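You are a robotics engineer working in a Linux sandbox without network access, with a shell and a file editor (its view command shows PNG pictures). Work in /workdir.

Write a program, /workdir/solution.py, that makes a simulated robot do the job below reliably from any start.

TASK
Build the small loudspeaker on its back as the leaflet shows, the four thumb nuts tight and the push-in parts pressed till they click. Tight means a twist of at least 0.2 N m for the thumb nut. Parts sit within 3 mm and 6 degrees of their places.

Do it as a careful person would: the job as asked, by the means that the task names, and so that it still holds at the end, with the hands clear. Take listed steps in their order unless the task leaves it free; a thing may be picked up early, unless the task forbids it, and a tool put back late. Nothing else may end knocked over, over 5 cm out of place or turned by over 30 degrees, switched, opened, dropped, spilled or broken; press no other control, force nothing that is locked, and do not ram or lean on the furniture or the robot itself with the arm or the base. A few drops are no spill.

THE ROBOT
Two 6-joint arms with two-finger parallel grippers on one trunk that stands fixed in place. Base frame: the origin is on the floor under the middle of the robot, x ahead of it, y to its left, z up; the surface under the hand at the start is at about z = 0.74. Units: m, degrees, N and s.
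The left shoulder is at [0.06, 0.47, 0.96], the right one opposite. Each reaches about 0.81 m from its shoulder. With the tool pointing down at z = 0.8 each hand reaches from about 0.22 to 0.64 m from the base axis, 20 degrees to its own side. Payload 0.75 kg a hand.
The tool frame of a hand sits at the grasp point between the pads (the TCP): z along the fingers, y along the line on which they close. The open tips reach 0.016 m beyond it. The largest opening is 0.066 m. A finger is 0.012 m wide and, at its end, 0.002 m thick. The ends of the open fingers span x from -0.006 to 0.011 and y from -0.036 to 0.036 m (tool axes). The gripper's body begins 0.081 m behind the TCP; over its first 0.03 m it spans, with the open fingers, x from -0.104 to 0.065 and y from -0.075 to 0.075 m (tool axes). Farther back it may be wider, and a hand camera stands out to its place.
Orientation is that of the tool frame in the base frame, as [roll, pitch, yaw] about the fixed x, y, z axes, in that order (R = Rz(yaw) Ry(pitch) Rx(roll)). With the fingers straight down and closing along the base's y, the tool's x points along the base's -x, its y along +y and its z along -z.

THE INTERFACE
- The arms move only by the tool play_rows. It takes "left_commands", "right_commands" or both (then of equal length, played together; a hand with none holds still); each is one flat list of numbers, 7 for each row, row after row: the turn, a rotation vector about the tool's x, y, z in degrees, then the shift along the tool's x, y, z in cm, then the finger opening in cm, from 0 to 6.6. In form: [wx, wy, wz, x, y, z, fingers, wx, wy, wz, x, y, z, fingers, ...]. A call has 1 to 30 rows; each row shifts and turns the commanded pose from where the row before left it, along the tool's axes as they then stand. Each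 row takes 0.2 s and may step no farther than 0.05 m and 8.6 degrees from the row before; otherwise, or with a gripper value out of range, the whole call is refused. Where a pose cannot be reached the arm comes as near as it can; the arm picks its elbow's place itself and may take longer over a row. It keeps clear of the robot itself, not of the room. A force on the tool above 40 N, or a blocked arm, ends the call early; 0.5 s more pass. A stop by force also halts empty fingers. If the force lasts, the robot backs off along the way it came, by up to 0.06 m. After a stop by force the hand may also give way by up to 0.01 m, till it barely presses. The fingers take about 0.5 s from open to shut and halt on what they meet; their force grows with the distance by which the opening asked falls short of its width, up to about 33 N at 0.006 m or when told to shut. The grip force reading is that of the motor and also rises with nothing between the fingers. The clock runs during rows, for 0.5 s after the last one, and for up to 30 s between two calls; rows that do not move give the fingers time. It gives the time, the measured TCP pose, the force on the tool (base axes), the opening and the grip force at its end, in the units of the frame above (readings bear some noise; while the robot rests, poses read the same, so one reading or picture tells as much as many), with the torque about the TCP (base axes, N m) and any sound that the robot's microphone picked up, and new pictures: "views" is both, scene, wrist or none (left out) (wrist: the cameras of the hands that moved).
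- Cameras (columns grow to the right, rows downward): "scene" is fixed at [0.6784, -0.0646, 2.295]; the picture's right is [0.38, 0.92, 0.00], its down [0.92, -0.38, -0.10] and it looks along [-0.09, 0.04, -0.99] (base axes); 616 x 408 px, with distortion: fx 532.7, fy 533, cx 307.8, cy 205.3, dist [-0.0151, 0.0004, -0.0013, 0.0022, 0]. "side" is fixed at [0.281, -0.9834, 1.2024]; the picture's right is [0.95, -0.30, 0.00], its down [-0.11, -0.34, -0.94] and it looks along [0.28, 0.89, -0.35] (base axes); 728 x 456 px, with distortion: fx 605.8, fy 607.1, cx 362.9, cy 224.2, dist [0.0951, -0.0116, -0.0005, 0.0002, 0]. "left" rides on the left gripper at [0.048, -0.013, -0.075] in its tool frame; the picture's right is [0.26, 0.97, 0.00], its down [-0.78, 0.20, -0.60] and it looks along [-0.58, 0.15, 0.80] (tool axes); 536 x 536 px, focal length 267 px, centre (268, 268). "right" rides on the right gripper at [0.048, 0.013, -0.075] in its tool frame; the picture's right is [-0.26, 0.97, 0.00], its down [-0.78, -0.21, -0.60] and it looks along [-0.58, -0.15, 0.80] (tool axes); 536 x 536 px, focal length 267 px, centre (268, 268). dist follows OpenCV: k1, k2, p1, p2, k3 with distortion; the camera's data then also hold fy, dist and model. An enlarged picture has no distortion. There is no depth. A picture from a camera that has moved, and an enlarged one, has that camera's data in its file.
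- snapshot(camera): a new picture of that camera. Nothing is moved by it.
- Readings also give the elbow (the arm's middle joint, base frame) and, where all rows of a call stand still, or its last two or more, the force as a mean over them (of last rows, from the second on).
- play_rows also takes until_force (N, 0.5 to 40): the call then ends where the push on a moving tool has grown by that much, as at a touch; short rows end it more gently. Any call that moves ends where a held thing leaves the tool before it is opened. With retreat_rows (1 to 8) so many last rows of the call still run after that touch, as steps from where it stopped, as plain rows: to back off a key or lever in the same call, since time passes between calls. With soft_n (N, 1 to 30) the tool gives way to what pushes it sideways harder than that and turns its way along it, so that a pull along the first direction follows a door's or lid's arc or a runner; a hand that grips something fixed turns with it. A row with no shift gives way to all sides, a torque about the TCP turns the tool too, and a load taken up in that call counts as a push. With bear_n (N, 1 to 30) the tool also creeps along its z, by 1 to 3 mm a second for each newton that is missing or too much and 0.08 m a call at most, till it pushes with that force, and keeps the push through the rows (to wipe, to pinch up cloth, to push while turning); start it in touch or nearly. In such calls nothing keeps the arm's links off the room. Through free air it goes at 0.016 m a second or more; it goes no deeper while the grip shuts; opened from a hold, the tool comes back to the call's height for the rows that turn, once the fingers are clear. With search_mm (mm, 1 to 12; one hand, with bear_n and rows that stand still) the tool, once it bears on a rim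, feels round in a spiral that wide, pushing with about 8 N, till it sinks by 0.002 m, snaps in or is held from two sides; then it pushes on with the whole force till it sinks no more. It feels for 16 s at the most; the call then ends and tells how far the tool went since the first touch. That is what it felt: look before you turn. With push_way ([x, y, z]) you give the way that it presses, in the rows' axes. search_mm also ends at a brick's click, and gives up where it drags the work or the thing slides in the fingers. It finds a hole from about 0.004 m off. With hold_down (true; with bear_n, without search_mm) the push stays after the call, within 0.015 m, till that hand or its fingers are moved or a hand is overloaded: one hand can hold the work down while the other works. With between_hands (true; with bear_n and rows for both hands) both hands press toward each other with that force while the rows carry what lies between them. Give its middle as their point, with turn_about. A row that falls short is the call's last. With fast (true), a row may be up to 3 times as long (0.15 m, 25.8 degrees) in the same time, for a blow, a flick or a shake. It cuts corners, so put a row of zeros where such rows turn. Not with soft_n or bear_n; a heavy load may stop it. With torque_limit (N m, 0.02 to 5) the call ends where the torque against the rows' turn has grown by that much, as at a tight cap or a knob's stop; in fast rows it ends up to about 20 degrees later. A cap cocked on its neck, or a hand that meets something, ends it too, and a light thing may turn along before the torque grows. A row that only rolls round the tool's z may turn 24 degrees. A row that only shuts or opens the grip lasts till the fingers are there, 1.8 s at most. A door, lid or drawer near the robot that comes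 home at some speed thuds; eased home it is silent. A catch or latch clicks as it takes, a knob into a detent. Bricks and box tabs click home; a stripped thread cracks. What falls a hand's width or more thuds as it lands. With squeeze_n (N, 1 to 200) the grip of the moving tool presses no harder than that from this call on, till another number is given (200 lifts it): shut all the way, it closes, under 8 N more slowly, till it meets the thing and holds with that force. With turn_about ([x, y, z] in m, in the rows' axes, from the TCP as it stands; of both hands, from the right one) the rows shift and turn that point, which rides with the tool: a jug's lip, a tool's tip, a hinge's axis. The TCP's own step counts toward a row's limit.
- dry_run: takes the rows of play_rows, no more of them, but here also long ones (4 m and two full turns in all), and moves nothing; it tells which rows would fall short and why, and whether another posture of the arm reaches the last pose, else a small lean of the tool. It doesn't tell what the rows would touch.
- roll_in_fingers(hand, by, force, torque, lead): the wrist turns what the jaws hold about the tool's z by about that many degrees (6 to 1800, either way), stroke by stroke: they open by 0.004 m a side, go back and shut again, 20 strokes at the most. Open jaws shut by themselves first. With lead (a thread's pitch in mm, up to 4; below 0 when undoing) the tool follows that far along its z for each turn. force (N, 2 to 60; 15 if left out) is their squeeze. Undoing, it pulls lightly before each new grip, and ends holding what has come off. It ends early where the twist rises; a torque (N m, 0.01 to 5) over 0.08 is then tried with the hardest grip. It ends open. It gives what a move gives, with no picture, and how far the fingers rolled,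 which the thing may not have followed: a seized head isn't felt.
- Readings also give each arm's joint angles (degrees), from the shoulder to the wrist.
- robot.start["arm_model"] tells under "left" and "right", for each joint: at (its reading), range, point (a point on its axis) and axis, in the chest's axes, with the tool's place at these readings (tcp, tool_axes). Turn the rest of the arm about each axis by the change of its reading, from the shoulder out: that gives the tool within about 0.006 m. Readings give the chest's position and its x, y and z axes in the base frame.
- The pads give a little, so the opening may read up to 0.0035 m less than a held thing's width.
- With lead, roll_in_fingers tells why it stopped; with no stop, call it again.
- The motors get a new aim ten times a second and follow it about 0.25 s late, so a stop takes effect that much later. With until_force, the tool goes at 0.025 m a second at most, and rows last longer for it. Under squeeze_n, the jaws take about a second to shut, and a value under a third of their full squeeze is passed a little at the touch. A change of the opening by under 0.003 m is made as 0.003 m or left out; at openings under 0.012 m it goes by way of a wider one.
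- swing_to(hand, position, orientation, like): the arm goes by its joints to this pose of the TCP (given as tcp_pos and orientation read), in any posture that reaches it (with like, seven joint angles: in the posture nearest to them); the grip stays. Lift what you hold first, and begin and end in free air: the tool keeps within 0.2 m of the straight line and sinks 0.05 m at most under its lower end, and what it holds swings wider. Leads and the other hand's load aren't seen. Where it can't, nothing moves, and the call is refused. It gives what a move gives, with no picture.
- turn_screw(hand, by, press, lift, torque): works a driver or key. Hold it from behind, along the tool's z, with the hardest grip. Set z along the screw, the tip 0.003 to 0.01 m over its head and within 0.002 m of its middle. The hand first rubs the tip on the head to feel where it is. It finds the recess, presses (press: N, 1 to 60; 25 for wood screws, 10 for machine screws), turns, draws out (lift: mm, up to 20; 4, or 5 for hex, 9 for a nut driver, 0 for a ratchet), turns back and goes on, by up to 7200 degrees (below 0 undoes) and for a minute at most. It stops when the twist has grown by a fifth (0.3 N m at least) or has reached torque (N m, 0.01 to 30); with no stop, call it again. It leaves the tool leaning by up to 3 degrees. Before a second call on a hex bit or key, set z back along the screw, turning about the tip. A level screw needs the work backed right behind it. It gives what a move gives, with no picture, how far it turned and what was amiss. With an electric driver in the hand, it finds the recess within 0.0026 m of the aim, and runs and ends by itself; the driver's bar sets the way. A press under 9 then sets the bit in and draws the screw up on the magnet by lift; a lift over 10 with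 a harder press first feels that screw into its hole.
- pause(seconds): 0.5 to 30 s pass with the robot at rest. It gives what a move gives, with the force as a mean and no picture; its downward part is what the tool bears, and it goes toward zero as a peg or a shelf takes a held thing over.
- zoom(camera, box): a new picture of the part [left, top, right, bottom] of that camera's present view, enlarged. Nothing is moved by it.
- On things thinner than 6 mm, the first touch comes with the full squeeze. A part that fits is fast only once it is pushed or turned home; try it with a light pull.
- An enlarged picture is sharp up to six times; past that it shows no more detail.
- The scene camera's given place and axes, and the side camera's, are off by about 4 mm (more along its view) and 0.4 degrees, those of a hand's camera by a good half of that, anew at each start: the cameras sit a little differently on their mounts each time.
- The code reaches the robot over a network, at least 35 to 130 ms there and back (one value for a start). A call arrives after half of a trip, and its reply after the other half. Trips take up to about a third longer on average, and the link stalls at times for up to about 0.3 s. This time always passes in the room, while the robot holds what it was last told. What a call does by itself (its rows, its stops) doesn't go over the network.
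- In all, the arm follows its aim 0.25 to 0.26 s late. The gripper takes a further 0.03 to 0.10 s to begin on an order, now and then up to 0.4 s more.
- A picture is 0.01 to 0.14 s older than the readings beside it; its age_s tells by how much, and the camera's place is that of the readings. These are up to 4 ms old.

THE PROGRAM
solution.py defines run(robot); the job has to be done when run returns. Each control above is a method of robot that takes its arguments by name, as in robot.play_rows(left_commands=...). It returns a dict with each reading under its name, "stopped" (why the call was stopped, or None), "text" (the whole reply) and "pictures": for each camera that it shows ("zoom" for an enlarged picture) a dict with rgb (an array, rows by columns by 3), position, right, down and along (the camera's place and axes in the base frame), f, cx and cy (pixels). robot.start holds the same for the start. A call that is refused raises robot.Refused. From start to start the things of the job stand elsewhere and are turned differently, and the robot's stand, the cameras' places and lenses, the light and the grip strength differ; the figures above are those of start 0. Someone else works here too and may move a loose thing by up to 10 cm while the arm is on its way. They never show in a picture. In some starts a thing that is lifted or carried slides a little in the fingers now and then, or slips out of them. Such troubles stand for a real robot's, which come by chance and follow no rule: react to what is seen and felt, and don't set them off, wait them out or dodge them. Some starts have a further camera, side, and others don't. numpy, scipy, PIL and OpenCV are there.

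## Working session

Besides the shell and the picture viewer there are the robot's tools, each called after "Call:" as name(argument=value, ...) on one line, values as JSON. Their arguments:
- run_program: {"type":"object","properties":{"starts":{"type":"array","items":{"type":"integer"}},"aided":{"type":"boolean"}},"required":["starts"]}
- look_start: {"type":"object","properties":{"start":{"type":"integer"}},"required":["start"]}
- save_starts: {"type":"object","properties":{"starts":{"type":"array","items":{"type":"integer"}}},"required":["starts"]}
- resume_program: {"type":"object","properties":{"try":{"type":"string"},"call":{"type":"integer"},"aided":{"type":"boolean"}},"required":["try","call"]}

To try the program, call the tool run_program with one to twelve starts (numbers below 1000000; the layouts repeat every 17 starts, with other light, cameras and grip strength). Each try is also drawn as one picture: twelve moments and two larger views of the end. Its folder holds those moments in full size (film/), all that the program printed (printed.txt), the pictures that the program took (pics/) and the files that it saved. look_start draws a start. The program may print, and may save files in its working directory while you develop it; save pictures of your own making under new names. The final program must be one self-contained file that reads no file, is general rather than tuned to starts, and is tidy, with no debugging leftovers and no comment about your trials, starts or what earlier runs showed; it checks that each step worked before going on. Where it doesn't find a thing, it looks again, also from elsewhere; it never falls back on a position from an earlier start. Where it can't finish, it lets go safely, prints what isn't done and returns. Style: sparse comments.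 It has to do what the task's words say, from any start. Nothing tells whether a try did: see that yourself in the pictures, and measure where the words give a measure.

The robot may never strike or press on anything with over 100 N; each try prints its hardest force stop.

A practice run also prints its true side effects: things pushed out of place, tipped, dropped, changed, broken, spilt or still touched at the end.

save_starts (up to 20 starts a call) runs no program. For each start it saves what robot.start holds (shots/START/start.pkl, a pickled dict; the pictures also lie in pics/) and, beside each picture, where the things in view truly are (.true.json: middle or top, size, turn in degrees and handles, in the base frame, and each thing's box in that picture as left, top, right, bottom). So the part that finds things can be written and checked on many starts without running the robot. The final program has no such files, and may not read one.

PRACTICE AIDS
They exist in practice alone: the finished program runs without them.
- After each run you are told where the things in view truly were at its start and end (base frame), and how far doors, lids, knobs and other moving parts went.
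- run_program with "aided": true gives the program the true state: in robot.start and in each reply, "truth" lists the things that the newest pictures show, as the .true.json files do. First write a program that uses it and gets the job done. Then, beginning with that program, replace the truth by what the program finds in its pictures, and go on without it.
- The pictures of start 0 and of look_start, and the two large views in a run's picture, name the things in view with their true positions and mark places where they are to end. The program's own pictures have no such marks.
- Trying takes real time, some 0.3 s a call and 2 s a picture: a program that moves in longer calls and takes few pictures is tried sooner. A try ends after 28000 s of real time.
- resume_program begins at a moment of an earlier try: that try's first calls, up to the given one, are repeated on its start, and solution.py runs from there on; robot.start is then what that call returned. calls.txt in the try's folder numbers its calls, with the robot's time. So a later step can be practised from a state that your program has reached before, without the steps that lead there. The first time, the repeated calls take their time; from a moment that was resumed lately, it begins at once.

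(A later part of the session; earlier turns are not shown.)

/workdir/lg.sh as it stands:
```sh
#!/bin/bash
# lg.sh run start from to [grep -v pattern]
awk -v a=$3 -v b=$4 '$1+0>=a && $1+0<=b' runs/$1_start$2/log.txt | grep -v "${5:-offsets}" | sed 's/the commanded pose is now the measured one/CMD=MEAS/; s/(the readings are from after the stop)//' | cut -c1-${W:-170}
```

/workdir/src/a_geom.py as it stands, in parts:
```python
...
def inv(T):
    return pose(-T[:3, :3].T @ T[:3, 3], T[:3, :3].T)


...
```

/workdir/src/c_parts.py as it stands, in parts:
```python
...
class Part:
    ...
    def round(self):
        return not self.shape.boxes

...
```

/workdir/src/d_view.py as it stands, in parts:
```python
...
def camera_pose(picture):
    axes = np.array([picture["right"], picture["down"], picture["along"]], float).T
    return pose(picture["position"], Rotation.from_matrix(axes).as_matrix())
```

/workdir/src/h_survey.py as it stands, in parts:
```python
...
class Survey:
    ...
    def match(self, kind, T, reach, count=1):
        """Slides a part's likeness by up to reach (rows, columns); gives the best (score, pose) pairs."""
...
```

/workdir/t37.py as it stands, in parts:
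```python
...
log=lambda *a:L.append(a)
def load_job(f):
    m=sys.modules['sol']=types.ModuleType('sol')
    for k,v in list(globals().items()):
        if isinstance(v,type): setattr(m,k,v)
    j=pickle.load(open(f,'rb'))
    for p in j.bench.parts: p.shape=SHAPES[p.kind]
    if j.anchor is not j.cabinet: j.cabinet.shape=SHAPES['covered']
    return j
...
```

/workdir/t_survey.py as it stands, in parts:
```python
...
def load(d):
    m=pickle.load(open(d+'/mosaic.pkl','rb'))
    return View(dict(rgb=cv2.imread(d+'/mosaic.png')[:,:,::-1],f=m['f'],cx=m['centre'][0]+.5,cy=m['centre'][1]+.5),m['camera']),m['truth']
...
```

```bash
cd /workdir; cat > t41.py <<'E'
exec(open('t37.py').read().split("if __name__")[0])
import re
for d in sorted(glob.glob('runs/033_start*')):
  j=load_job(sorted(glob.glob(d+'/ck_*'))[0]); A={a.side[0]:a for a in j.arms}
  L=open(d+'/log.txt').read().splitlines(); calls={}
  for l in L:
    m=re.match(r'(\d+) call (\w) \S+ \[\s*(\S+)\s+(\S+)\s+([^\]]+)\]',l)
    if m: calls[int(m[1])]=(m[2],np.array([float(m[k]) for k in (3,4,5)]))
  names=open(d+'/calls.txt').read().splitlines()
  J=[json.load(open(f)) for f in glob.glob(d+'/pics/*.json') if 'true' not in f]
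  seen=set(); D={'l':[],'r':[]}
  for F in pickle.load(open(d+'/fits.pkl','rb')):
    c=F['call']
    if F['gap'] is None or c in seen or c-1 not in calls: continue
    seen.add(c); p=[x for x in J if np.allclose(x['position'],F['key'][0]) and x['age_s']==F['key'][1]][0]
    s,r=calls[c-1]; T=camera_pose(p)@inv(A[s].stated_mount); D[s].append((T,T[:3,3]*1000-r,'swing' in names[c-2]))
  for s in 'lr':
    if len(D[s])<8: continue
    M=np.vstack([np.c_[np.eye(3),T[:3,:3]] for T,_,_ in D[s]]); y=np.concatenate([e for _,e,_ in D[s]])
    x=np.linalg.solve(M.T@M+.05*np.eye(6),M.T@y); res=(y-M@x).reshape(-1,3); sw=np.array([w for _,_,w in D[s]])
    print(d[5:],s,len(res),'base',x[:3].round(1),'tool',x[3:].round(1),'raw rms',np.sqrt((y**2).reshape(-1,3).mean(0)).round(2),'res swing',np.sqrt((res[sw]**2).mean(0)).round(2),'rows',np.sqrt((res[~sw]**2).mean(0)).round(2),'max',np.abs(res).max().round(1))
E
python3 t41.py
```

```text
033_start100 l 102 base [0.2 0.7 0.3] tool [ 0.4 -0.7  0.2] raw rms [0.61 0.83 0.3 ] res swing [0.24 0.29 0.17] rows [0.18 0.19 0.27] max 0.9
033_start100 r 60 base [-0.9 -0.1  0.3] tool [-0.8  0.1 -0.1] raw rms [1.11 0.53 0.5 ] res swing [0.32 0.11 0.24] rows [0.19 0.18 0.24] max 0.7
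033_start101 l 103 base [0.6 0.  0.3] tool [0.6 0.2 0.3] raw rms [0.7  0.47 0.41] res swing [0.32 0.28 0.27] rows [0.18 0.16 0.41] max 1.6
033_start101 r 47 base [-0.6  0.8 -0. ] tool [-0.5 -0.8 -0.1] raw rms [0.93 1.2  0.37] res swing [0.33 0.29 0.29] rows [0.16 0.15 0.34] max 1.0
033_start85 l 88 base [0.4 0.6 0.5] tool [ 0.5 -0.5  0.6] raw rms [0.55 0.75 0.37] res swing [0.28 0.28 0.21] rows [0.18 0.18 0.34] max 1.4
033_start85 r 60 base [-0.7 -0.3  0.3] tool [-0.4  0.4  0.6] raw rms [0.87 0.58 0.42] res swing [0.35 0.36 0.27] rows [0.13 0.17 0.31] max 0.9
033_start86 l 18 base [0.6 0.3 0.4] tool [ 0.8 -0.2  0.4] raw rms [0.67 0.78 0.29] res swing [0.28 0.19 0.24] rows [0.16 0.12 0.25] max 0.6
033_start86 r 21 base [-0.7  0.2 -0.1] tool [-0.9  0.2  0.3] raw rms [1.17 0.62 0.43] res swing [0.16 0.16 0.11] rows [0.12 0.15 0.26] max 0.5
033_start87 l 120 base [-0.   0.8  0.3] tool [-0.  -1.2  0.5] raw rms [0.87 1.03 0.31] res swing [0.2  0.17 0.24] rows [0.17 0.16 0.29] max 0.9
033_start87 r 50 base [-0.8 -0.5  0.5] tool [-0.8  0.6  0.5] raw rms [1.35 1.   0.35] res swing [0.47 0.34 0.2 ] rows [0.17 0.2  0.29] max 0.9
033_start88 l 89 base [0.3 0.7 0.3] tool [ 0.4 -0.5  0.4] raw rms [0.51 0.76 0.28] res swing [0.24 0.16 0.19] rows [0.14 0.18 0.22] max 0.6
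033_start88 r 53 base [-0.8 -0.4 -0.1] tool [-0.9  0.6 -0.1] raw rms [1.27 0.95 0.25] res swing [0.17 0.26 0.24] rows [0.2  0.18 0.24] max 0.6
033_start89 l 84 base [-0.7 -0.   0.4] tool [-0.9 -0.   0.5] raw rms [0.87 0.58 0.42] res swing [0.33 0.29 0.26] rows [0.18 0.18 0.39] max 1.2
033_start89 r 50 base [ 0.6 -0.6  0. ] tool [0.4 0.3 0.1] raw rms [0.74 0.79 0.3 ] res swing [0.43 0.45 0.2 ] rows [0.16 0.17 0.3 ] max 1.1
033_start90 l 128 base [ 0.1 -1.   0.4] tool [0.3 1.1 0.3] raw rms [0.77 1.4  0.25] res swing [0.28 0.27 0.18] rows [0.18 0.16 0.23] max 0.7
033_start90 r 93 base [0.4 0.7 0.2] tool [ 0.3 -0.9 -0.1] raw rms [0.73 1.43 0.43] res swing [0.21 0.18 0.19] rows [0.18 0.14 0.26] max 1.0
033_start94 l 62 base [ 1.  -0.3  0.4] tool [0.9 0.  0.5] raw rms [1.28 0.76 0.35] res swing [0.26 0.28 0.21] rows [0.18 0.19 0.33] max 1.8
033_start94 r 43 base [-0.5  1.1  0.1] tool [-0.4 -1.1  0.2] raw rms [1.13 1.64 0.43] res swing [0.35 0.26 0.24] rows [0.18 0.19 0.38] max 1.3
033_start96 l 116 base [-0.7 -0.9  0.6] tool [-0.6  0.9  0.6] raw rms [1.08 1.16 0.29] res swing [0.21 0.24 0.28] rows [0.2  0.17 0.24] max 0.8
033_start96 r 63 base [1.1 0.1 0.2] tool [ 1.2 -0.3  0. ] raw rms [1.49 0.78 0.45] res swing [0.6  0.12 0.17] rows [0.23 0.17 0.26] max 1.0
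033_start98 l 93 base [-0.4 -0.5  0.4] tool [-0.5  0.4  0.4] raw rms [0.63 0.66 0.33] res swing [0.36 0.21 0.23] rows [0.19 0.16 0.33] max 1.1
033_start98 r 54 base [0.8 0.2 0. ] tool [1.  0.  0.1] raw rms [1.28 0.7  0.34] res swing [0.31 0.19 0.22] rows [0.16 0.16 0.3 ] max 0.9
033_start99 l 79 base [ 0.3 -0.5  0.3] tool [0.4 0.6 0.4] raw rms [0.55 0.68 0.27] res swing [0.25 0.18 0.2 ] rows [0.18 0.14 0.24] max 0.8
033_start99 r 56 base [ 0.5  0.7 -0. ] tool [ 0.5 -0.7 -0.1] raw rms [0.8  1.04 0.27] res swing [0.24 0.25 0.21] rows [0.15 0.18 0.2 ] max 0.6
```

```bash
cd /workdir; for k in baffle block; do for d in runs/033_*; do echo -n "${d:14}: "; grep -h "FED $k\|WIGGLED $k\|SEATED $k\|AGAIN" $d/log.txt | awk -v k=$k '/FED/{printf "F%.1f ",$4} /WIGGLED/{printf "w%.1f ",$4} /SEATED/{printf "S(%s %s %s %s) ",$4,$5,$6,$7} /AGAIN/{printf "| "}' | cut -c1-260; echo; done; done
```

```text
100: F19.9 w17.5 w14.1 F4.2 w0.4 S(0.889 [0.0 -0.0 0.0]) 

101: F15.9 w13.2 F3.4 w1.3 S(0.894 [-0.0 -0.0 0.1]) 

85: F16.1 w8.5 F2.3 w2.2 w1.3 S(0.89 [-0.0 0.0 0.0]) 

86: 
87: F20.6 w19.8 w12.1 F2.0 S(0.891 [-0.0 -0.0 0.1]) 

88: F21.1 w21.0 w9.7 F1.9 S(0.888 [-0.0 -0.0 0.1]) 

89: F18.5 w13.1 F3.6 w1.2 S(0.889 [-0.0 0.0 0.1]) 

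90: F17.1 w11.8 F5.6 w5.2 w3.7 | F21.9 w21.1 w20.3 | F22.3 w22.2 w21.3 | F22.3 w22.3 w22.0 | F17.5 w9.5 F3.7 w3.2 w2.2 | F22.1 w21.8 w20.9 | F21.8 w21.6 w21.0 | F21.8 w21.9 w21.6 | F22.1 w11.4 F4.4 w2.7 w1.7 S(0.887 [0.0 -0.0 0.2]) 

94: F16.4 w10.0 F0.7 S(0.906 [-0.0 0.0 0.0]) 

96: F13.3 F0.3 S(0.926 [-0.0 -0.0 0.1]) | | 

98: F17.9 w9.9 F4.1 w1.0 S(0.877 [-0.0 -0.0 0.1]) 

99: F19.4 w18.8 w8.6 F0.7 S(0.907 [0.0 0.0 0.1]) 

100: F0.7 F-2.1 S(0.847 [-1.4 0.6 -0.9]) F0.4 F-2.0 S(0.853 [-0.6 1.3 -1.1]) 

101: F0.3 F-0.4 S(0.858 [-0.4 0.4 -0.7]) F-0.6 F-1.5 S(0.831 [0.5 -0.3 -0.8]) 

85: F1.0 F-0.5 S(0.917 [-0.8 -1.1 -0.4]) F0.3 F-0.6 S(0.935 [0.8 0.6 -0.6]) 

86: F1.2 F-0.9 S(0.897 [-0.3 -0.8 -0.1]) 

87: F0.6 F-1.7 S(0.889 [-1.1 -0.4 -0.8]) F2.9 w1.9 F1.4 S(0.762 [-0.3 -0.9 -0.2]) 

88: F0.3 F-1.0 S(0.918 [-1.0 -0.8 -0.6]) F0.4 F-0.9 S(0.842 [-0.4 0.5 -0.6]) 

89: F-0.0 F-0.4 S(0.841 [-0.8 0.2 -0.8]) F0.9 F-0.4 S(0.845 [-0.3 -1.1 0.1]) 

90: F1.5 F-1.1 S(0.821 [-0.4 0.6 -1.6]) F3.1 w2.1 w1.6 F1.3 S(0.735 [2.3 -4.1 3.4]) F4.4 w3.3 w1.8 F1.1 S(0.619 [1.3 -3.6 3.2]) F4.0 w3.7 w3.2 F3.0 w2.2 w0.5 S(0.955 [4.0 -6.5 4.9]) F1.4 F-1.9 S(0.803 [1.1 -0.9 -1.0]) | | | | | | | | 

94: F2.9 w1.9 F1.9 S(0.712 [-0.9 -0.3 -3.2]) F0.0 F-0.3 S(0.88 [-0.8 -1.1 -0.1]) 

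96: F-0.1 F-0.9 S(0.894 [-0.7 -0.7 -0.3]) F4.8 w3.8 w2.7 F1.6 S(0.733 [1.4 -3.5 2.9]) F0.0 F-0.6 S(0.817 [-0.3 -0.4 -0.2]) | | 

98: F-0.4 F-1.4 S(0.878 [-1.0 0.0 -0.6]) F3.9 w2.7 w-1.9 F-2.3 S(0.849 [1.5 -0.3 -0.8]) 

99: F0.4 F-1.1 S(0.831 [-0.9 0.8 -0.8]) F0.6 F-0.4 S(0.894 [0.8 -0.9 -0.5]) 
```

```bash
cd /workdir; W=170 ./lg.sh 033 96 400 445 "offsets\|cand\|found\|descend miss\|rise\|hold" | cut -c1-170
```

```text
400 call l 672.0 [ 60.4 183.2 986.5] 45.6 [0.9, -2.0, 1.7] 0.02 1.3
401 call r 673.3 [470.6  90.7 840.7] 46.2 [4.7, 4.5, -6.1] -0.16 -57.0
402 call r 675.4 [  57.1 -170.   984.3] 46.2 [0.3, 11.6, 0.6] 0.01 1.4
403 call l 677.4 [463.7  86.  818.7] 45.6 [-15.3, 14.9, 0.9] 0.03 -95.0
404 call l 679.4 [467.5  84.8 797.1] 45.6 [3.2, -2.3, 3.0] -0.06 -95.4
405 fit 171 nut q 0.92 n 75 [3.3 1.3 0.5] [0.1 -0.0 0.0]
406 call l 681.7 [469.9  86.3 758.5] 45.6 [-2.3, 2.5, 3.5] -0.01 -95.4
407 call l 684.1 [472.3  84.6 761.9] 45.6 [3.6, -3.2, 3.5] -0.07 -95.4
408 call l 685.7 [470.8  84.8 758.4] 24.1 [-4.2, 4.8, 2.7] 0.03 -95.3
408 GRIP nut gap 24.1 width 26.0
409 call l 686.9 [471.   84.7 793.1] 24.1 [1.7, -1.3, -6.2] 0.01 -95.3
410 fit 172 nut q 0.86 n 90 [1.1 1.3 -0.7] [1.0 -1.1 0.0]
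411 call l 691.0 [347.2 182.  879. ] 24.1 [11.2, -9.8, -2.5] 0.01 152.1
412 fit 173 nut q 0.95 n 87 [0.6 -1.4 -1.4] [-1.3 -0.6 0.0]
412 fit 174 baffle q 0.81 n 143 [-0.9 0.9 0.1] [-0.0 0.1 -0.0]
412 MISS nut [-3.2 1.2 24.0] [2.1 1.4 0.0]
412 TRUTH nut [0.348, 0.177, 0.868] -52.0 4 [0.86, 0.876]
413 call l 693.1 [348.2 180.5 857. ] 24.1 [1.6, -1.5, 4.7] -0.06 152.1
414 fit 175 nut q 0.95 n 89 [0.8 -1.6 -1.2] [-1.7 -0.7 0.0]
414 fit 176 baffle q 0.96 n 135 [-0.4 0.7 0.3] [0.0 0.0 -0.1]
414 MISS nut [-1.6 -0.8 1.9] [-0.4 -0.2 0.3]
414 TRUTH nut [0.349, 0.175, 0.846] -52.0 1 [0.838, 0.853]
415 call l 695.5 [349.3 180.4 854.9] 24.1 [1.9, -2.4, 4.3] -0.04 151.8
416 fit 177 nut q 0.96 n 89 [0.8 -1.6 -1.3] [-1.7 -0.7 0.0]
416 fit 178 baffle q 0.96 n 116 [-0.2 0.4 0.2] [0.0 0.0 -0.0]
416 MISS nut [-1.0 -1.1 -0.3] [-0.1 0.2 0.1]
416 TRUTH nut [0.35, 0.175, 0.844] -52.0 2 [0.836, 0.851]
417 call l 697.9 [348.2 181.5 854.6] 24.1 [2.4, -1.1, 4.7] -0.08 151.5
418 fit 179 nut q 0.98 n 89 [0.8 -1.6 -1.2] [-1.7 -0.7 0.0]
418 fit 180 baffle q 0.97 n 130 [-0.4 0.2 0.5] [0.1 0.0 -0.1]
418 MISS nut [-1.9 0.2 -0.5] [-0.4 0.1 -0.1]
418 TRUTH nut [0.349, 0.176, 0.843] -53.0 2 [0.836, 0.851]
419 call l 700.2 [348.2 180.8 854.8] 24.1 [1.6, -1.4, 4.8] -0.03 151.8
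420 fit 181 nut q 0.97 n 89 [0.7 -1.6 -1.3] [-1.6 -0.6 0.0]
420 fit 182 baffle q 0.94 n 107 [-0.3 0.1 0.3] [0.0 -0.0 -0.0]
420 MISS nut [-1.9 -0.4 -0.2] [0.3 0.3 -0.1]
420 TRUTH nut [0.349, 0.175, 0.844] -53.0 2 [0.836, 0.851]
421 call l 702.5 [348.2 181.7 854.9] 24.1 [1.3, -1.3, 4.3] -0.04 151.4
422 fit 183 nut q 0.96 n 89 [0.8 -1.6 -1.3] [-1.7 -0.6 0.0]
422 fit 184 baffle q 0.96 n 132 [-0.3 0.2 0.4] [0.0 0.0 -0.0]
422 MISS nut [-1.8 0.3 0.1] [-0.2 0.2 -0.2]
422 TRUTH nut [0.349, 0.176, 0.844] -53.0 2 [0.836, 0.851]
423 call l 704.9 [348.5 181.4 855.8] 24.1 [2.1, -1.2, 4.0] -0.05 151.7
424 fit 185 nut q 0.96 n 89 [0.8 -1.6 -1.3] [-1.7 -0.6 0.0]
424 fit 186 baffle q 0.94 n 132 [-0.1 0.2 0.4] [0.0 0.0 -0.1]
424 MISS nut [-1.7 0.2 0.6] [0.1 0.2 -0.1]
424 TRUTH nut [0.349, 0.176, 0.844] -53.0 2 [0.837, 0.852]
425 call l 706.3 [349.2 181.6 848. ] 24.1 [2.4, -2.5, 11.0] 0.0 151.7
425 FED nut 4.847
426 call l 711.0 [346.  179.  844.9] 24.1 [4.0, -2.0, 7.6] 0.05 -155.6
427 fit 187 nut q 0.8 n 90 [0.7 -0.1 -0.5] [-0.5 -0.4 0.0]
427 fit 188 baffle q 0.99 n 126 [-0.0 -0.8 0.2] [-0.0 0.0 -0.0]
427 MISS nut [-2.0 1.0 3.2] [1.5 -0.3 51.7]
427 TRUTH nut [0.35, 0.176, 0.836] 0.0 0 [0.829, 0.843]
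427 AGAIN
428 call l 712.4 [340.7 180.  863.1] 24.3 [0.6, -1.7, -16.4] 0.03 -155.9
429 call l 713.2 [340.9 179.9 872.5] 24.3 [-0.7, -2.2, -17.4] 0.02 -155.9
430 call l 718.0 [345.8 184.1 873.9] 24.3 [5.4, -4.5, -8.3] -0.05 151.6
431 fit 189 nut q 0.89 n 89 [0.9 -1.7 -2.4] [-0.1 -0.5 -0.0]
431 fit 190 baffle q 0.24 n 166 [-3.1 0.8 0.1] [0.0 -0.0 0.4]
431 fit 191 baffle q 0.28 n 172 [-2.7 6.4 0.1] [0.0 0.0 1.4]
431 fit 192 baffle q 0.34 n 173 [-34.7 7.4 -0.2] [-0.0 -0.0 -13.9]
431 TROUBLE the cabinet is not where it was ['    ~~~~~~~~~~~~~~~~~~~~~~~~~~~~~~~~~~~~~~~~~~~~~~~~~~~~~~~~~~~~~~~~~~~~~~~~~~~~~~~~~~~~~~~^^^^^^^^', '  File "solution.py",
432 call l 720.4 [341.3 185.5 896.4] 24.5 [-0.3, -1.9, -16.3] -0.05 151.6
433 call l 721.2 [341.6 184.2 906.9] 24.5 [1.4, -2.1, -17.3] -0.03 151.6
434 call l 725.1 [467.7  80.3 841.3] 24.1 [-21.3, 17.9, 22.4] 0.17 -94.6
435 fit 193 nut q 0.85 n 93 [0.5 0.1 1.9] [-0.8 1.4 -0.1]
436 call l 726.5 [472.   77.6 841.7] 24.3 [4.7, -5.1, 3.9] -0.05 -94.8 stops so far: 1, the hardest at 42 N stopped in row 4 (left hand): the force on the tool passed its
436 TROUBLE the left arm was stopped ['  File "solution.py", line 1607, in put_down', '    arm.descend(shifted(T, EZ * 0.012), 0.008)', '    ~~~~~~~~~~~^^^^^^^^^^^^^^^^^^
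437 call l 727.9 [466.4  79.1 854.6] 24.1 [9.9, -12.5, -19.8] 0.04 -94.7 stops so far: 1, the hardest at 42 N
438 call l 728.9 [466.5  77.4 872.8] 24.1 [9.5, -12.6, -18.9] 0.08 -94.7 stops so far: 1, the hardest at 42 N
439 call l 729.9 [475.4  83.8 841.2] 24.7 [6.1, -5.9, 30.5] -0.06 -94.7 stops so far: 1, the hardest at 42 N
440 fit 194 nut q 0.78 n 98 [1.0 0.2 2.3] [-1.3 1.7 -0.1]
441 call l 731.3 [475.9  82.8 841.4] 24.5 [-1.4, 2.0, 4.7] -0.04 -94.7 stops so far: 2, the hardest at 44 N stopped in row 4 (left hand): the force on the tool passed its
441 TROUBLE the left arm was stopped ['  File "solution.py", line 1607, in put_down', '    arm.descend(shifted(T, EZ * 0.012), 0.008)', '    ~~~~~~~~~~~^^^^^^^^^^^^^^^^^^
442 call l 733.1 [476.6  82.2 842.2] 46.1 [6.4, -7.0, 2.4] 0.0 -94.8 stops so far: 2, the hardest at 44 N
443 call l 734.5 [478.6  80.3 886.4] 46.2 [-0.7, -0.2, -7.1] 0.03 -94.9 stops so far: 2, the hardest at 44 N
444 call l 736.6 [ 61.8 180.6 984. ] 46.2 [1.1, -9.2, 2.0] -0.04 0.7 stops so far: 2, the hardest at 44 N
```

```bash
cd /workdir; cat > t42.py <<'E'
import glob,re,sys
for d in sorted(glob.glob(f'runs/{sys.argv[1]}_start*')):
    L=open(d+'/log.txt').read().splitlines()
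    for i,l in enumerate(L):
        if 'SEATED '+sys.argv[2] in l:
            m=[k for k in range(max(0,i-30),i) if 'MISS '+sys.argv[2] in L[k]][-1:]
            print(d[10:],L[m[0]][:55] if m else '', '|', l[:70], L[i+1][-22:])
        if sys.argv[2]=='nut' and 'FED nut' in l:
            m=[k for k in range(i,i+30) if k<len(L) and 'MISS nut' in L[k]][:1]
            if m: print(d[10:],l,L[m[0]],L[m[0]+1][-18:])
E
python3 t42.py 033 block; python3 t42.py 033 nut | grep FED
```

```text
tart100 132 MISS block [0.1 0.5 -1.6] [-0.4 -1.7 0.1] | 135 SEATED block 0.847 [-1.4 0.6 -0.9] [-0.2 -1.0 -0.5] [] ] 92.0 0 [0.75, 0.774]
tart100 177 MISS block [-1.2 1.3 -0.9] [0.0 1.7 0.1] | 180 SEATED block 0.853 [-0.6 1.3 -1.1] [-0.5 1.4 0.5] [] ] 92.0 0 [0.75, 0.774]
tart101 188 MISS block [-0.4 0.6 -1.2] [-0.3 -0.5 0.1] | 191 SEATED block 0.858 [-0.4 0.4 -0.7] [-0.9 0.0 -0.2] []  -96.0 0 [0.75, 0.774]
tart101 231 MISS block [0.1 -0.2 -0.9] [0.3 1.1 0.0] | 234 SEATED block 0.831 [0.5 -0.3 -0.8] [0.2 1.1 0.2] []  -95.0 0 [0.75, 0.774]
tart85 164 MISS block [-0.6 -0.3 -0.3] [-0.3 1.1 0.3] | 167 SEATED block 0.917 [-0.8 -1.1 -0.4] [0.8 -0.0 0.5] [] ] 90.0 0 [0.75, 0.774]
tart85 202 MISS block [0.5 0.8 -0.1] [-0.2 -1.2 -0.1] | 205 SEATED block 0.935 [0.8 0.6 -0.6] [0.0 0.8 0.1] []  -90.0 0 [0.75, 0.774]
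tart86 182 MISS block [-1.5 -1.3 -0.5] [0.3 0.4 0.1] | 185 SEATED block 0.897 [-0.3 -0.8 -0.1] [-0.1 -0.0 0.2] []  -89.0 0 [0.75, 0.774]
tart87 165 MISS block [-0.2 -0.2 -1.5] [0.0 0.5 0.1] | 168 SEATED block 0.889 [-1.1 -0.4 -0.8] [0.1 -0.2 -0.1] []  -89.0 0 [0.75, 0.774]
tart87 212 MISS block [0.8 -0.1 1.0] [-0.5 -1.1 0.2] | 215 SEATED block 0.762 [-0.3 -0.9 -0.2] [0.5 0.5 -0.1] []  -88.0 0 [0.75, 0.774]
tart88 116 MISS block [0.2 -0.1 -1.0] [0.3 -0.1 0.6] | 119 SEATED block 0.918 [-1.0 -0.8 -0.6] [0.4 -0.7 0.5] []  -91.0 0 [0.75, 0.774]
tart88 138 MISS block [-1.3 1.0 -1.0] [0.2 2.7 -0.1] | 141 SEATED block 0.842 [-0.4 0.5 -0.6] [0.2 0.6 -0.1] [] ] 89.0 0 [0.75, 0.774]
tart89 171 MISS block [-0.5 0.1 -0.6] [-0.0 -0.4 -0.2] | 174 SEATED block 0.841 [-0.8 0.2 -0.8] [0.1 -0.6 -0.5] [] ] 87.0 0 [0.75, 0.774]
tart89 195 MISS block [-0.7 0.4 0.4] [-1.0 -0.5 0.1] | 198 SEATED block 0.845 [-0.3 -1.1 0.1] [0.6 0.5 -0.2] [] ] 88.0 0 [0.75, 0.774]
tart90 158 MISS block [-1.1 0.7 -1.2] [-0.4 -0.4 -0.3] | 161 SEATED block 0.821 [-0.4 0.6 -1.6] [0.6 1.6 0.2] [] ] 90.0 0 [0.75, 0.774]
tart90 192 MISS block [1.1 -4.5 3.3] [-0.6 2.9 0.3] | 195 SEATED block 0.735 [2.3 -4.1 3.4] [2.0 3.3 -0.4] []  -91.0 0 [0.756, 0.78]
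tart90 236 MISS block [0.7 -6.1 2.5] [-1.6 1.2 -0.1] | 239 SEATED block 0.619 [1.3 -3.6 3.2] [1.7 1.0 -1.5] []  -90.0 8 [0.75, 0.781]
tart90 284 MISS block [3.1 -7.2 4.0] [-2.1 -2.9 2.0] | 287 SEATED block 0.955 [4.0 -6.5 4.9] [0.8 2.0 0.8] [] ] 91.0 0 [0.756, 0.78]
tart90 320 MISS block [0.4 -1.3 -1.1] [-0.2 -0.0 0.1] | 323 SEATED block 0.803 [1.1 -0.9 -1.0] [0.4 1.0 0.2] [] ] 90.0 0 [0.75, 0.774]
tart94 113 MISS block [2.3 -0.8 1.5] [-0.8 -2.8 0.6] | 116 SEATED block 0.712 [-0.9 -0.3 -3.2] [-0.6 -2.9 0.9] [] ] -89.0 9 [0.75, 0.78]
tart94 135 MISS block [-0.9 -0.3 0.8] [-0.4 1.9 0.2] | 138 SEATED block 0.88 [-0.8 -1.1 -0.1] [0.2 -1.5 0.4] []  -89.0 0 [0.75, 0.774]
tart96 116 MISS block [-1.3 -0.0 0.3] [-0.6 2.1 0.2] | 119 SEATED block 0.894 [-0.7 -0.7 -0.3] [0.3 -0.3 0.9] [] ] 93.0 0 [0.75, 0.774]
tart96 167 MISS block [0.2 -6.1 2.7] [-2.7 -1.7 -0.3] | 170 SEATED block 0.733 [1.4 -3.5 2.9] [1.7 1.6 -2.0] [] ] -87.0 8 [0.75, 0.78]
tart96 210 MISS block [-0.9 -0.7 0.2] [-0.6 -1.1 -0.4] | 213 SEATED block 0.817 [-0.3 -0.4 -0.2] [0.1 0.2 -0.6] [] ] 92.0 0 [0.75, 0.774]
tart98 113 MISS block [-0.9 0.1 -1.0] [-0.1 -0.3 0.5] | 116 SEATED block 0.878 [-1.0 0.0 -0.6] [-0.2 -0.3 0.4] [] ] 91.0 0 [0.75, 0.774]
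tart98 145 MISS block [1.1 -0.1 -1.0] [-0.1 1.7 0.0] | 148 SEATED block 0.849 [1.5 -0.3 -0.8] [-0.1 1.2 -0.1] [] ] 91.0 0 [0.75, 0.774]
tart99 128 MISS block [-1.1 1.0 -0.8] [-0.2 -0.4 -0.1] | 131 SEATED block 0.831 [-0.9 0.8 -0.8] [-0.8 -0.8 -0.3] [] ] 87.0 0 [0.75, 0.774]
tart99 148 MISS block [0.2 -0.6 -0.6] [1.3 0.4 -0.3] | 151 SEATED block 0.894 [0.8 -0.9 -0.5] [0.7 1.1 0.2] []  -93.0 0 [0.75, 0.774]
tart100 321 FED nut 6.156 323 MISS nut [0.1 1.7 3.5] [0.1 -2.9 50.4] 0 0 [0.829, 0.843]
tart100 369 FED nut 6.288 371 MISS nut [-0.2 -0.2 5.0] [-0.2 2.6 51.8] 0 0 [0.829, 0.843]
tart100 450 FED nut 5.826 452 MISS nut [1.0 0.7 5.8] [3.3 0.2 51.0] 0 0 [0.829, 0.843]
tart100 497 FED nut 4.219 499 MISS nut [0.3 -0.7 3.9] [1.2 -1.5 53.3] 0 0 [0.829, 0.843]
tart101 278 FED nut 5.596 280 MISS nut [-0.7 0.8 3.2] [3.0 -0.0 50.7] 0 0 [0.829, 0.843]
tart101 327 FED nut 5.402 329 MISS nut [-1.0 -0.0 4.1] [1.1 0.3 51.2] 0 0 [0.829, 0.843]
tart101 394 FED nut 5.636 396 MISS nut [-1.7 0.8 2.7] [1.5 0.0 51.2] 0 0 [0.829, 0.843]
tart101 446 FED nut 5.375 448 MISS nut [-0.7 -0.1 3.9] [0.7 1.1 51.3] 0 0 [0.829, 0.843]
tart85 322 FED nut 5.949 324 MISS nut [-0.3 -0.5 4.1] [3.2 1.4 50.7] 0 0 [0.829, 0.843]
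tart85 363 FED nut 7.05 365 MISS nut [-0.5 -0.9 4.4] [2.1 0.5 50.7] 0 0 [0.829, 0.843]
tart85 433 FED nut 6.42 435 MISS nut [-0.7 0.1 3.3] [0.9 -0.9 50.9] 0 0 [0.829, 0.843]
tart85 473 FED nut 5.136 475 MISS nut [-0.4 -0.9 3.5] [0.1 0.8 51.9] 0 0 [0.829, 0.843]
tart87 303 FED nut 5.732 305 MISS nut [0.0 0.6 4.2] [-0.6 0.7 54.5] 0 0 [0.829, 0.843]
tart87 354 FED nut 6.954 356 MISS nut [0.2 -0.4 4.0] [0.8 0.8 51.4] 0 0 [0.829, 0.843]
tart87 446 FED nut 6.02 448 MISS nut [0.6 0.8 4.3] [0.5 -1.7 51.2] 0 0 [0.829, 0.843]
tart87 491 FED nut 5.532 493 MISS nut [0.3 -1.4 3.7] [0.0 1.5 50.2] 0 0 [0.829, 0.843]
tart88 227 FED nut 6.915 229 MISS nut [0.0 0.5 6.9] [3.6 3.0 53.2] 0 0 [0.829, 0.843]
tart88 277 FED nut 5.648 279 MISS nut [-1.8 -0.1 4.1] [-1.0 3.4 50.2] 0 0 [0.829, 0.843]
tart88 340 FED nut 5.697 342 MISS nut [-0.6 1.2 4.4] [-0.1 -1.7 52.2] 0 0 [0.829, 0.843]
tart88 386 FED nut 5.067 388 MISS nut [-1.4 -0.5 3.5] [0.0 1.4 50.4] 0 0 [0.829, 0.843]
tart89 268 FED nut 5.285 270 MISS nut [-0.5 0.1 3.4] [-2.4 -2.6 50.3] 0 0 [0.829, 0.843]
tart89 309 FED nut 5.612 311 MISS nut [-1.2 -0.3 4.2] [-1.0 2.6 51.2] 0 0 [0.829, 0.843]
tart89 373 FED nut 5.698 375 MISS nut [0.3 0.5 4.9] [-1.8 -3.7 50.6] 0 0 [0.829, 0.843]
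tart89 420 FED nut 5.498 422 MISS nut [-0.6 0.3 4.8] [1.5 -0.5 50.6] 0 0 [0.829, 0.843]
tart90 615 FED nut 5.215 617 MISS nut [0.4 -0.6 4.0] [-2.4 -2.2 50.5] 0 0 [0.829, 0.843]
tart90 657 FED nut 5.461 659 MISS nut [-1.0 -0.8 3.8] [0.3 1.2 51.1] 0 0 [0.829, 0.843]
tart90 731 FED nut 6.031 733 MISS nut [-1.1 0.3 3.1] [0.8 -0.5 51.4] 0 0 [0.829, 0.843]
tart90 782 FED nut 4.927 784 MISS nut [-1.3 -1.0 4.3] [0.0 1.9 50.8] 0 0 [0.829, 0.843]
tart94 212 FED nut 6.227 214 MISS nut [-1.8 -0.8 2.1] [0.3 1.3 50.9] 0 0 [0.829, 0.843]
tart94 284 FED nut 6.721 286 MISS nut [0.1 1.2 3.6] [3.0 -0.0 50.5] 0 0 [0.829, 0.843]
tart94 325 FED nut 5.586 327 MISS nut [-0.9 -0.0 4.0] [0.8 0.9 50.9] 0 0 [0.829, 0.843]
tart94 392 FED nut 5.816 394 MISS nut [1.2 0.2 5.6] [-2.3 -2.7 50.8] 0 0 [0.829, 0.843]
tart96 294 FED nut 5.948 296 MISS nut [-1.6 1.8 2.8] [1.8 0.1 51.2] 0 0 [0.829, 0.843]
tart96 306 FED nut 5.72 308 MISS nut [-1.5 0.6 2.4] [-1.3 0.1 52.6] 0 0 [0.829, 0.843]
tart96 355 FED nut 6.008 357 MISS nut [0.7 0.7 5.0] [0.5 1.9 50.5] 0 0 [0.829, 0.843]
tart96 425 FED nut 4.847 427 MISS nut [-2.0 1.0 3.2] [1.5 -0.3 51.7] 0 0 [0.829, 0.843]
tart96 540 FED nut 5.825 542 MISS nut [0.4 -0.4 4.9] [2.0 -0.0 52.1] 0 0 [0.829, 0.843]
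tart98 249 FED nut 5.817 251 MISS nut [-1.1 0.4 4.0] [3.4 -0.3 51.6] 0 0 [0.829, 0.843]
tart98 298 FED nut 6.329 300 MISS nut [-1.0 -0.7 4.2] [0.2 1.7 50.8] 0 0 [0.829, 0.843]
tart98 399 FED nut 5.444 401 MISS nut [-2.0 0.6 3.0] [1.9 -0.2 52.0] 0 0 [0.829, 0.843]
tart98 448 FED nut 5.429 450 MISS nut [-0.9 -0.5 4.4] [0.9 0.8 50.6] 0 0 [0.829, 0.843]
tart99 237 FED nut 5.727 239 MISS nut [-0.3 1.0 3.0] [2.1 -0.2 50.0] 0 0 [0.829, 0.843]
tart99 286 FED nut 5.18 288 MISS nut [0.3 0.4 3.9] [0.4 0.3 51.7] 0 0 [0.829, 0.843]
tart99 342 FED nut 5.909 344 MISS nut [-0.4 1.3 3.6] [0.5 -0.2 51.5] 0 0 [0.829, 0.843]
tart99 392 FED nut 4.903 394 MISS nut [1.1 1.0 4.8] [1.2 -1.4 51.8] 0 0 [0.829, 0.843]
```

```bash
cd /workdir; W=170 ./lg.sh 033 87 354 362 "offsets\|cand\|found\|descend miss\|rise\|hold\|TROUBLE"; W=170 ./lg.sh 033 98 298 305 "offsets\|cand\|found\|descend miss\|rise\|hold\|TROUBLE";  W=150 ./lg.sh 033 88 227 265 "offsets\|cand\|found\|descend miss\|rise\|hold\|TROUBLE"; cat t31.py
```

```text
354 call r 580.9 [358.5 -55.9 849.9] 24.1 [6.7, 9.0, 15.6] 0.08 -152.5
354 FED nut 6.954
355 call r 584.5 [360.2 -57.  847. ] 24.4 [2.9, 5.1, 10.5] 0.03 155.8
356 fit 156 nut q 0.9 n 96 [-0.4 -0.1 -0.2] [1.3 -0.8 -0.1]
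356 fit 157 baffle q 0.7 n 167 [0.4 -0.1 1.2] [-0.0 0.0 -0.1]
356 fit 158 baffle q 0.86 n 208 [-0.2 -0.1 0.3] [0.0 -0.0 -0.3]
356 MISS nut [0.2 -0.4 4.0] [0.8 0.8 51.4]
356 TRUTH nut [0.36, -0.054, 0.836] -165.0 0 [0.829, 0.843]
357 call r 589.2 [355.4 -58.2 842.1] 40.3 [6.8, 9.6, -4.0] -0.01 -156.1
357 err [0.909 0.097 8.15 ] bias [0. 0. 0.]
358 call r 590.9 [356.7 -57.4 846.6] 40.3 [-3.8, -4.7, -5.3] 0.06 -97.3
358 err [-0.722  2.219  3.577] bias [0.454 0.048 4.075]
359 call r 592.5 [355.3 -57.5 846.5] 40.3 [11.8, 16.0, -3.2] 0.0 -156.6
359 err [ 1.001 -0.615  3.759] bias [0.094 1.158 5.863]
360 call r 596.6 [353.  -50.  854.4] 0.0 [-0.5, -1.9, 0.0] 0.01 75.4 stopped in row 12 (right hand): the held thing left the tool; CMD=MEAS
360 STROKE 314 232.457 True -0.01 0.0
361 call r 597.6 [352.7 -49.8 854.3] 11.9 [0.3, 1.1, 0.2] -0.02 75.4
362 call r 599.1 [353.9 -48.3 898.7] 11.9 [0.4, -1.9, -7.5] 0.02 75.4
298 call r 490.6 [355.7 -49.2 844.4] 24.1 [4.7, 6.0, 11.9] -0.07 -152.6
298 FED nut 6.329
299 call r 494.2 [355.6 -49.3 840.6] 24.1 [6.9, 11.4, 8.2] 0.04 156.0
300 fit 135 nut q 0.77 n 100 [-0.9 -2.8 2.7] [0.0 -0.4 -0.0]
300 fit 136 baffle q 0.94 n 139 [0.1 0.8 0.6] [0.0 -0.1 0.1]
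300 MISS nut [-1.0 -0.7 4.2] [0.2 1.7 50.8]
300 TRUTH nut [0.356, -0.05, 0.836] -77.0 0 [0.829, 0.843]
301 call r 498.5 [353.6 -50.3 838.8] 40.2 [6.2, 8.3, -4.3] 0.03 -156.1
301 err [0.471 0.793 7.396] bias [0. 0. 0.]
302 call r 500.1 [353.3 -49.7 841.6] 40.2 [-1.9, -3.3, -4.2] 0.01 -97.1
302 err [0.615 3.171 4.549] bias [0.236 0.396 3.698]
303 call r 501.7 [353.5 -48.7 844.8] 40.2 [4.2, 5.1, -4.3] 0.02 -156.7
303 err [ 0.603 -0.774  1.388] bias [0.543 1.982 5.972]
304 call r 505.8 [353.6 -43.2 852.5] 0.8 [-3.6, -3.4, -1.8] -0.04 48.8 stopped in row 11 (right hand): the held thing left the tool; CMD=MEAS
304 STROKE 314 205.817 True 0.04 0.8
305 call r 506.9 [353.5 -43.2 852.5] 12.7 [-1.5, -4.0, -1.2] 0.02 48.8
227 call l 339.1 [238.4 165.5 850.5] 25.8 [2.5, -1.7, 15.6] -0.01 149.9
227 FED nut 6.915
228 call l 342.7 [235.7 163.8 845.8] 25.8 [5.3, -5.3, 11.4] 0.08 -155.5
229 fit 104 nut q 0.57 n 78 [-1.3 0.3 0.5] [0.5 0.8 -0.1]
229 fit 105 nut q 0.81 n 78 [-1.0 0.5 4.3] [2.6 4.5 -0.1]
229 SLID [-1.0 0.5 4.3] [2.6 4.5 -0.1]
229 fit 106 baffle q 0.94 n 98 [0.5 0.7 0.2] [0.0 0.0 -0.1]
229 MISS nut [0.0 0.5 6.9] [3.6 3.0 53.2]
229 TRUTH nut [0.241, 0.163, 0.836] 98.0 0 [0.829, 0.843]
230 call l 347.1 [240.5 163.8 853.2] 39.9 [4.5, -7.4, 0.7] -0.04 156.2
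230 err [-1.872  1.494 -3.216] bias [0. 0. 0.]
231 call l 351.9 [237.2 162.6 852.2] 26.2 [5.5, -6.8, 3.0] 0.07 -155.4
231 STROKE 314 312.457 False -0.07 26.2
232 call l 355.8 [239.  164.1 851.3] 40.3 [4.9, -7.6, -0.6] 0.04 156.2
232 err [-0.353  1.203 -2.015] bias [-0.936  0.747 -0.965]
233 call l 360.2 [235.8 164.1 850.4] 26.2 [2.8, -4.0, 2.2] -0.02 -155.8
233 STROKE 626.457 312.723 False 0.02 26.2
234 call l 364.4 [239.2 164.6 850.2] 40.3 [4.8, -6.1, -0.1] -0.1 156.3
234 err [-0.493  0.731 -1.617] bias [-1.113  1.348 -1.57 ]
235 call l 369.9 [235.9 163.4 849.4] 26.2 [3.7, -7.8, -0.4] -0.03 -156.3
235 STROKE 939.18 313.294 False 0.03 26.2
236 call l 373.9 [238.7 164.6 848.9] 40.3 [4.5, -7.9, 0.1] 0.06 156.2
236 err [ 0.008  0.719 -1.003] bias [-1.359  1.714 -2.055]
237 call l 378.3 [236.1 163.9 848.3] 26.2 [3.8, -5.3, 2.1] 0.09 -155.3
237 STROKE 1252.474 312.345 False -0.09 26.2
238 call l 382.2 [238.8 165.4 848.1] 40.3 [6.3, -7.1, 1.1] 0.01 156.2
238 err [-0.1   -0.062 -0.915] bias [-1.355  2.074 -2.356]
239 call l 387.3 [235.8 164.8 847.4] 25.8 [4.9, -6.3, 1.1] 0.0 -156.4
239 STROKE 1564.818 313.403 False -0.0 25.8
240 call l 390.8 [240.4 163.7 846.9] 39.5 [-3.6, 4.3, -0.3] -0.02 68.9
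240 err [ 1.915 -0.562 -0.375] bias [-1.405  2.043 -2.63 ]
241 call l 399.8 [234.9 159.7 846.4] 23.9 [-0.4, -3.0, 8.9] 0.13 -68.2
241 STROKE 1878.221 138.097 False -0.13 23.9
242 call l 402.3 [241.7 163.1 845.9] 39.9 [-1.3, -0.2, 2.1] -0.05 68.0
242 err [ 0.648 -0.009  0.328] bias [-0.448  1.762 -2.742]
243 call l 410.1 [236.1 159.9 845.4] 23.9 [-2.5, 2.3, 4.0] 0.18 -68.7
243 STROKE 2016.318 138.704 False -0.18 23.9
244 call l 412.7 [242.3 162.6 845.5] 39.9 [0.3, -2.3, 2.5] -0.03 68.0
244 err [0.056 0.515 0.417] bias [-0.123  1.757 -2.578]
245 call l 417.7 [241.4 161.9 844.8] 23.9 [1.8, -0.8, 0.0] -0.27 8.5 stopped in row 14 (left hand): the torque grew by the amount asked; CMD=MEAS
245 STROKE 2155.022 61.523 True 0.27 23.9
246 call l 418.5 [241.4 162.  844.8] 40.3 [0.8, -1.3, 0.4] -0.04 9.7
247 call l 419.3 [241.2 162.9 844.9] 40.3 [-5.0, 8.1, -1.0] 0.05 9.7
248 call l 420.9 [243.  163.  844.8] 40.3 [3.1, -5.8, 1.2] -0.05 68.8
248 err [-0.658  0.18   1.048] bias [-0.095  2.015 -2.37 ]
249 call l 423.4 [242.7 163.1 844.6] 23.9 [1.3, -0.3, 0.4] -0.35 49.6 stopped in row 7 (left hand): the torque grew by the amount asked; CMD=MEAS
249 STROKE 2216.545 20.356 True 0.35 23.9
250 call l 424.4 [242.7 163.1 844.5] 40.3 [1.2, -1.0, 0.3] -0.02 51.0
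251 call l 425.5 [243.7 161.4 886.8] 40.3 [-0.2, 2.3, -7.7] 0.02 52.9
252 fit 107 baffle q 0.97 n 222 [0.0 0.3 0.6] [0.0 0.0 -0.5]
252 fit 108 nut q 0.99 n 70 [-0.5 1.1 -0.8] [-0.8 1.0 0.0]
252 SEATED nut 0.986 [-0.3 1.3 -0.8] [-0.8 1.0 0.0] []
252 TRUTH nut [0.242, 0.164, 0.831] 17.0 0 [0.824, 0.838]
252 TRUTH cabinet [0.304, 0.049, 0.785] -91.0 0 [0.74, 0.831]
252 CHECKPOINT nut
252 INSTALL nut right [ 0.441 -0.155  0.74 ]
253 call r 426.6 [  61.2 -177.7  984.7] 46.0 [-0.6, 0.3, -0.2] 0.0 0.2
254 call l 428.1 [ 56.6 176.1 983.7] 40.3 [1.5, -11.7, 0.1] 0.02 -3.6
255 call r 429.8 [ 437.7 -153.7  815.7] 46.0 [-10.2, -9.0, 3.7] 0.02 -20.3
256 call r 431.8 [ 444.1 -149.9  797.5] 46.0 [2.3, 2.7, 4.1] -0.03 -20.3
257 fit 109 nut q 0.93 n 76 [-0.5 0.5 1.4] [-0.1 0.0 -0.0]
258 call r 433.9 [ 442.1 -149.7  756.8] 46.0 [1.6, 0.2, 3.6] -0.08 -19.8
259 call r 435.3 [ 442.5 -149.7  755.9] 25.8 [6.6, 5.6, 7.4] -0.02 -20.1
259 GRIP nut gap 25.8 width 26.0
260 call r 436.5 [ 441.7 -150.3  788.5] 25.8 [-1.9, -1.7, -8.1] 0.0 -20.3
261 fit 110 nut q 0.96 n 101 [-0.1 -0.6 -0.2] [-1.6 1.1 -0.0]
262 call r 437.9 [ 440.7 -151.3  813.5] 25.8 [-0.8, -1.0, -7.8] 0.02 -20.3
263 call r 440.3 [359.4 -69.9 864.5] 25.8 [1.2, 1.2, -6.5] -0.06 -152.1
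264 fit 111 nut q 0.82 n 101 [0.6 0.4 -0.1] [0.9 -1.7 0.0]
264 fit 112 baffle q 0.91 n 157 [0.4 -1.1 1.7] [0.0 -0.1 -0.1]
264 MISS nut [-5.1 -6.4 12.8] [-2.1 1.9 -0.5]
264 TRUTH nut [0.362, -0.073, 0.856] -28.0 5 [0.847, 0.864]
265 call r 442.7 [361.5 -65.5 852. ] 25.8 [1.7, 3.2, 4.2] -0.08 -152.4
import glob,re,numpy as np,collections,sys
S=collections.defaultdict(list)
for d in sorted(glob.glob('runs/%s*'%sys.argv[1])):
    k=0;j=0;hi=[];last=None;out=[]
    for l in open(d+'/log.txt'):
        w=l.split()
        if len(w)<2: continue
        if w[1]=='CHECKPOINT': k=0;hi=[]
        if w[1]=='err':
            v=[float(x) for x in re.findall(r'-?\d+\.\d*',l)]
            S[(k,j>0)].append(v); j+=1; hi.append(v[2])
        if w[1]=='STROKE': k+=1;j=0
        if w[1]=='TRUTH' and w[2]=='cabinet':
            v=np.array([float(x) for x in re.findall(r'-?\d+\.\d*',l)][:2])*1000
            if hi and last is not None: out.append('%.1f>%d'%(max(hi),np.linalg.norm(v-last)))
            last=v
    print(d,out)
np.set_printoptions(precision=1,suppress=True)
for k in sorted(S):
    A=np.array(S[k]); print(k,len(A),'err z',A[:,2].mean().round(1),A[:,2].std().round(1),A[:,2].min(),A[:,2].max(),'bias z',A[:,5].mean().round(1),'xy',np.hypot(A[:,0],A[:,1]).mean().round(1),np.hypot(A[:,0],A[:,1]).max().round(1))
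```

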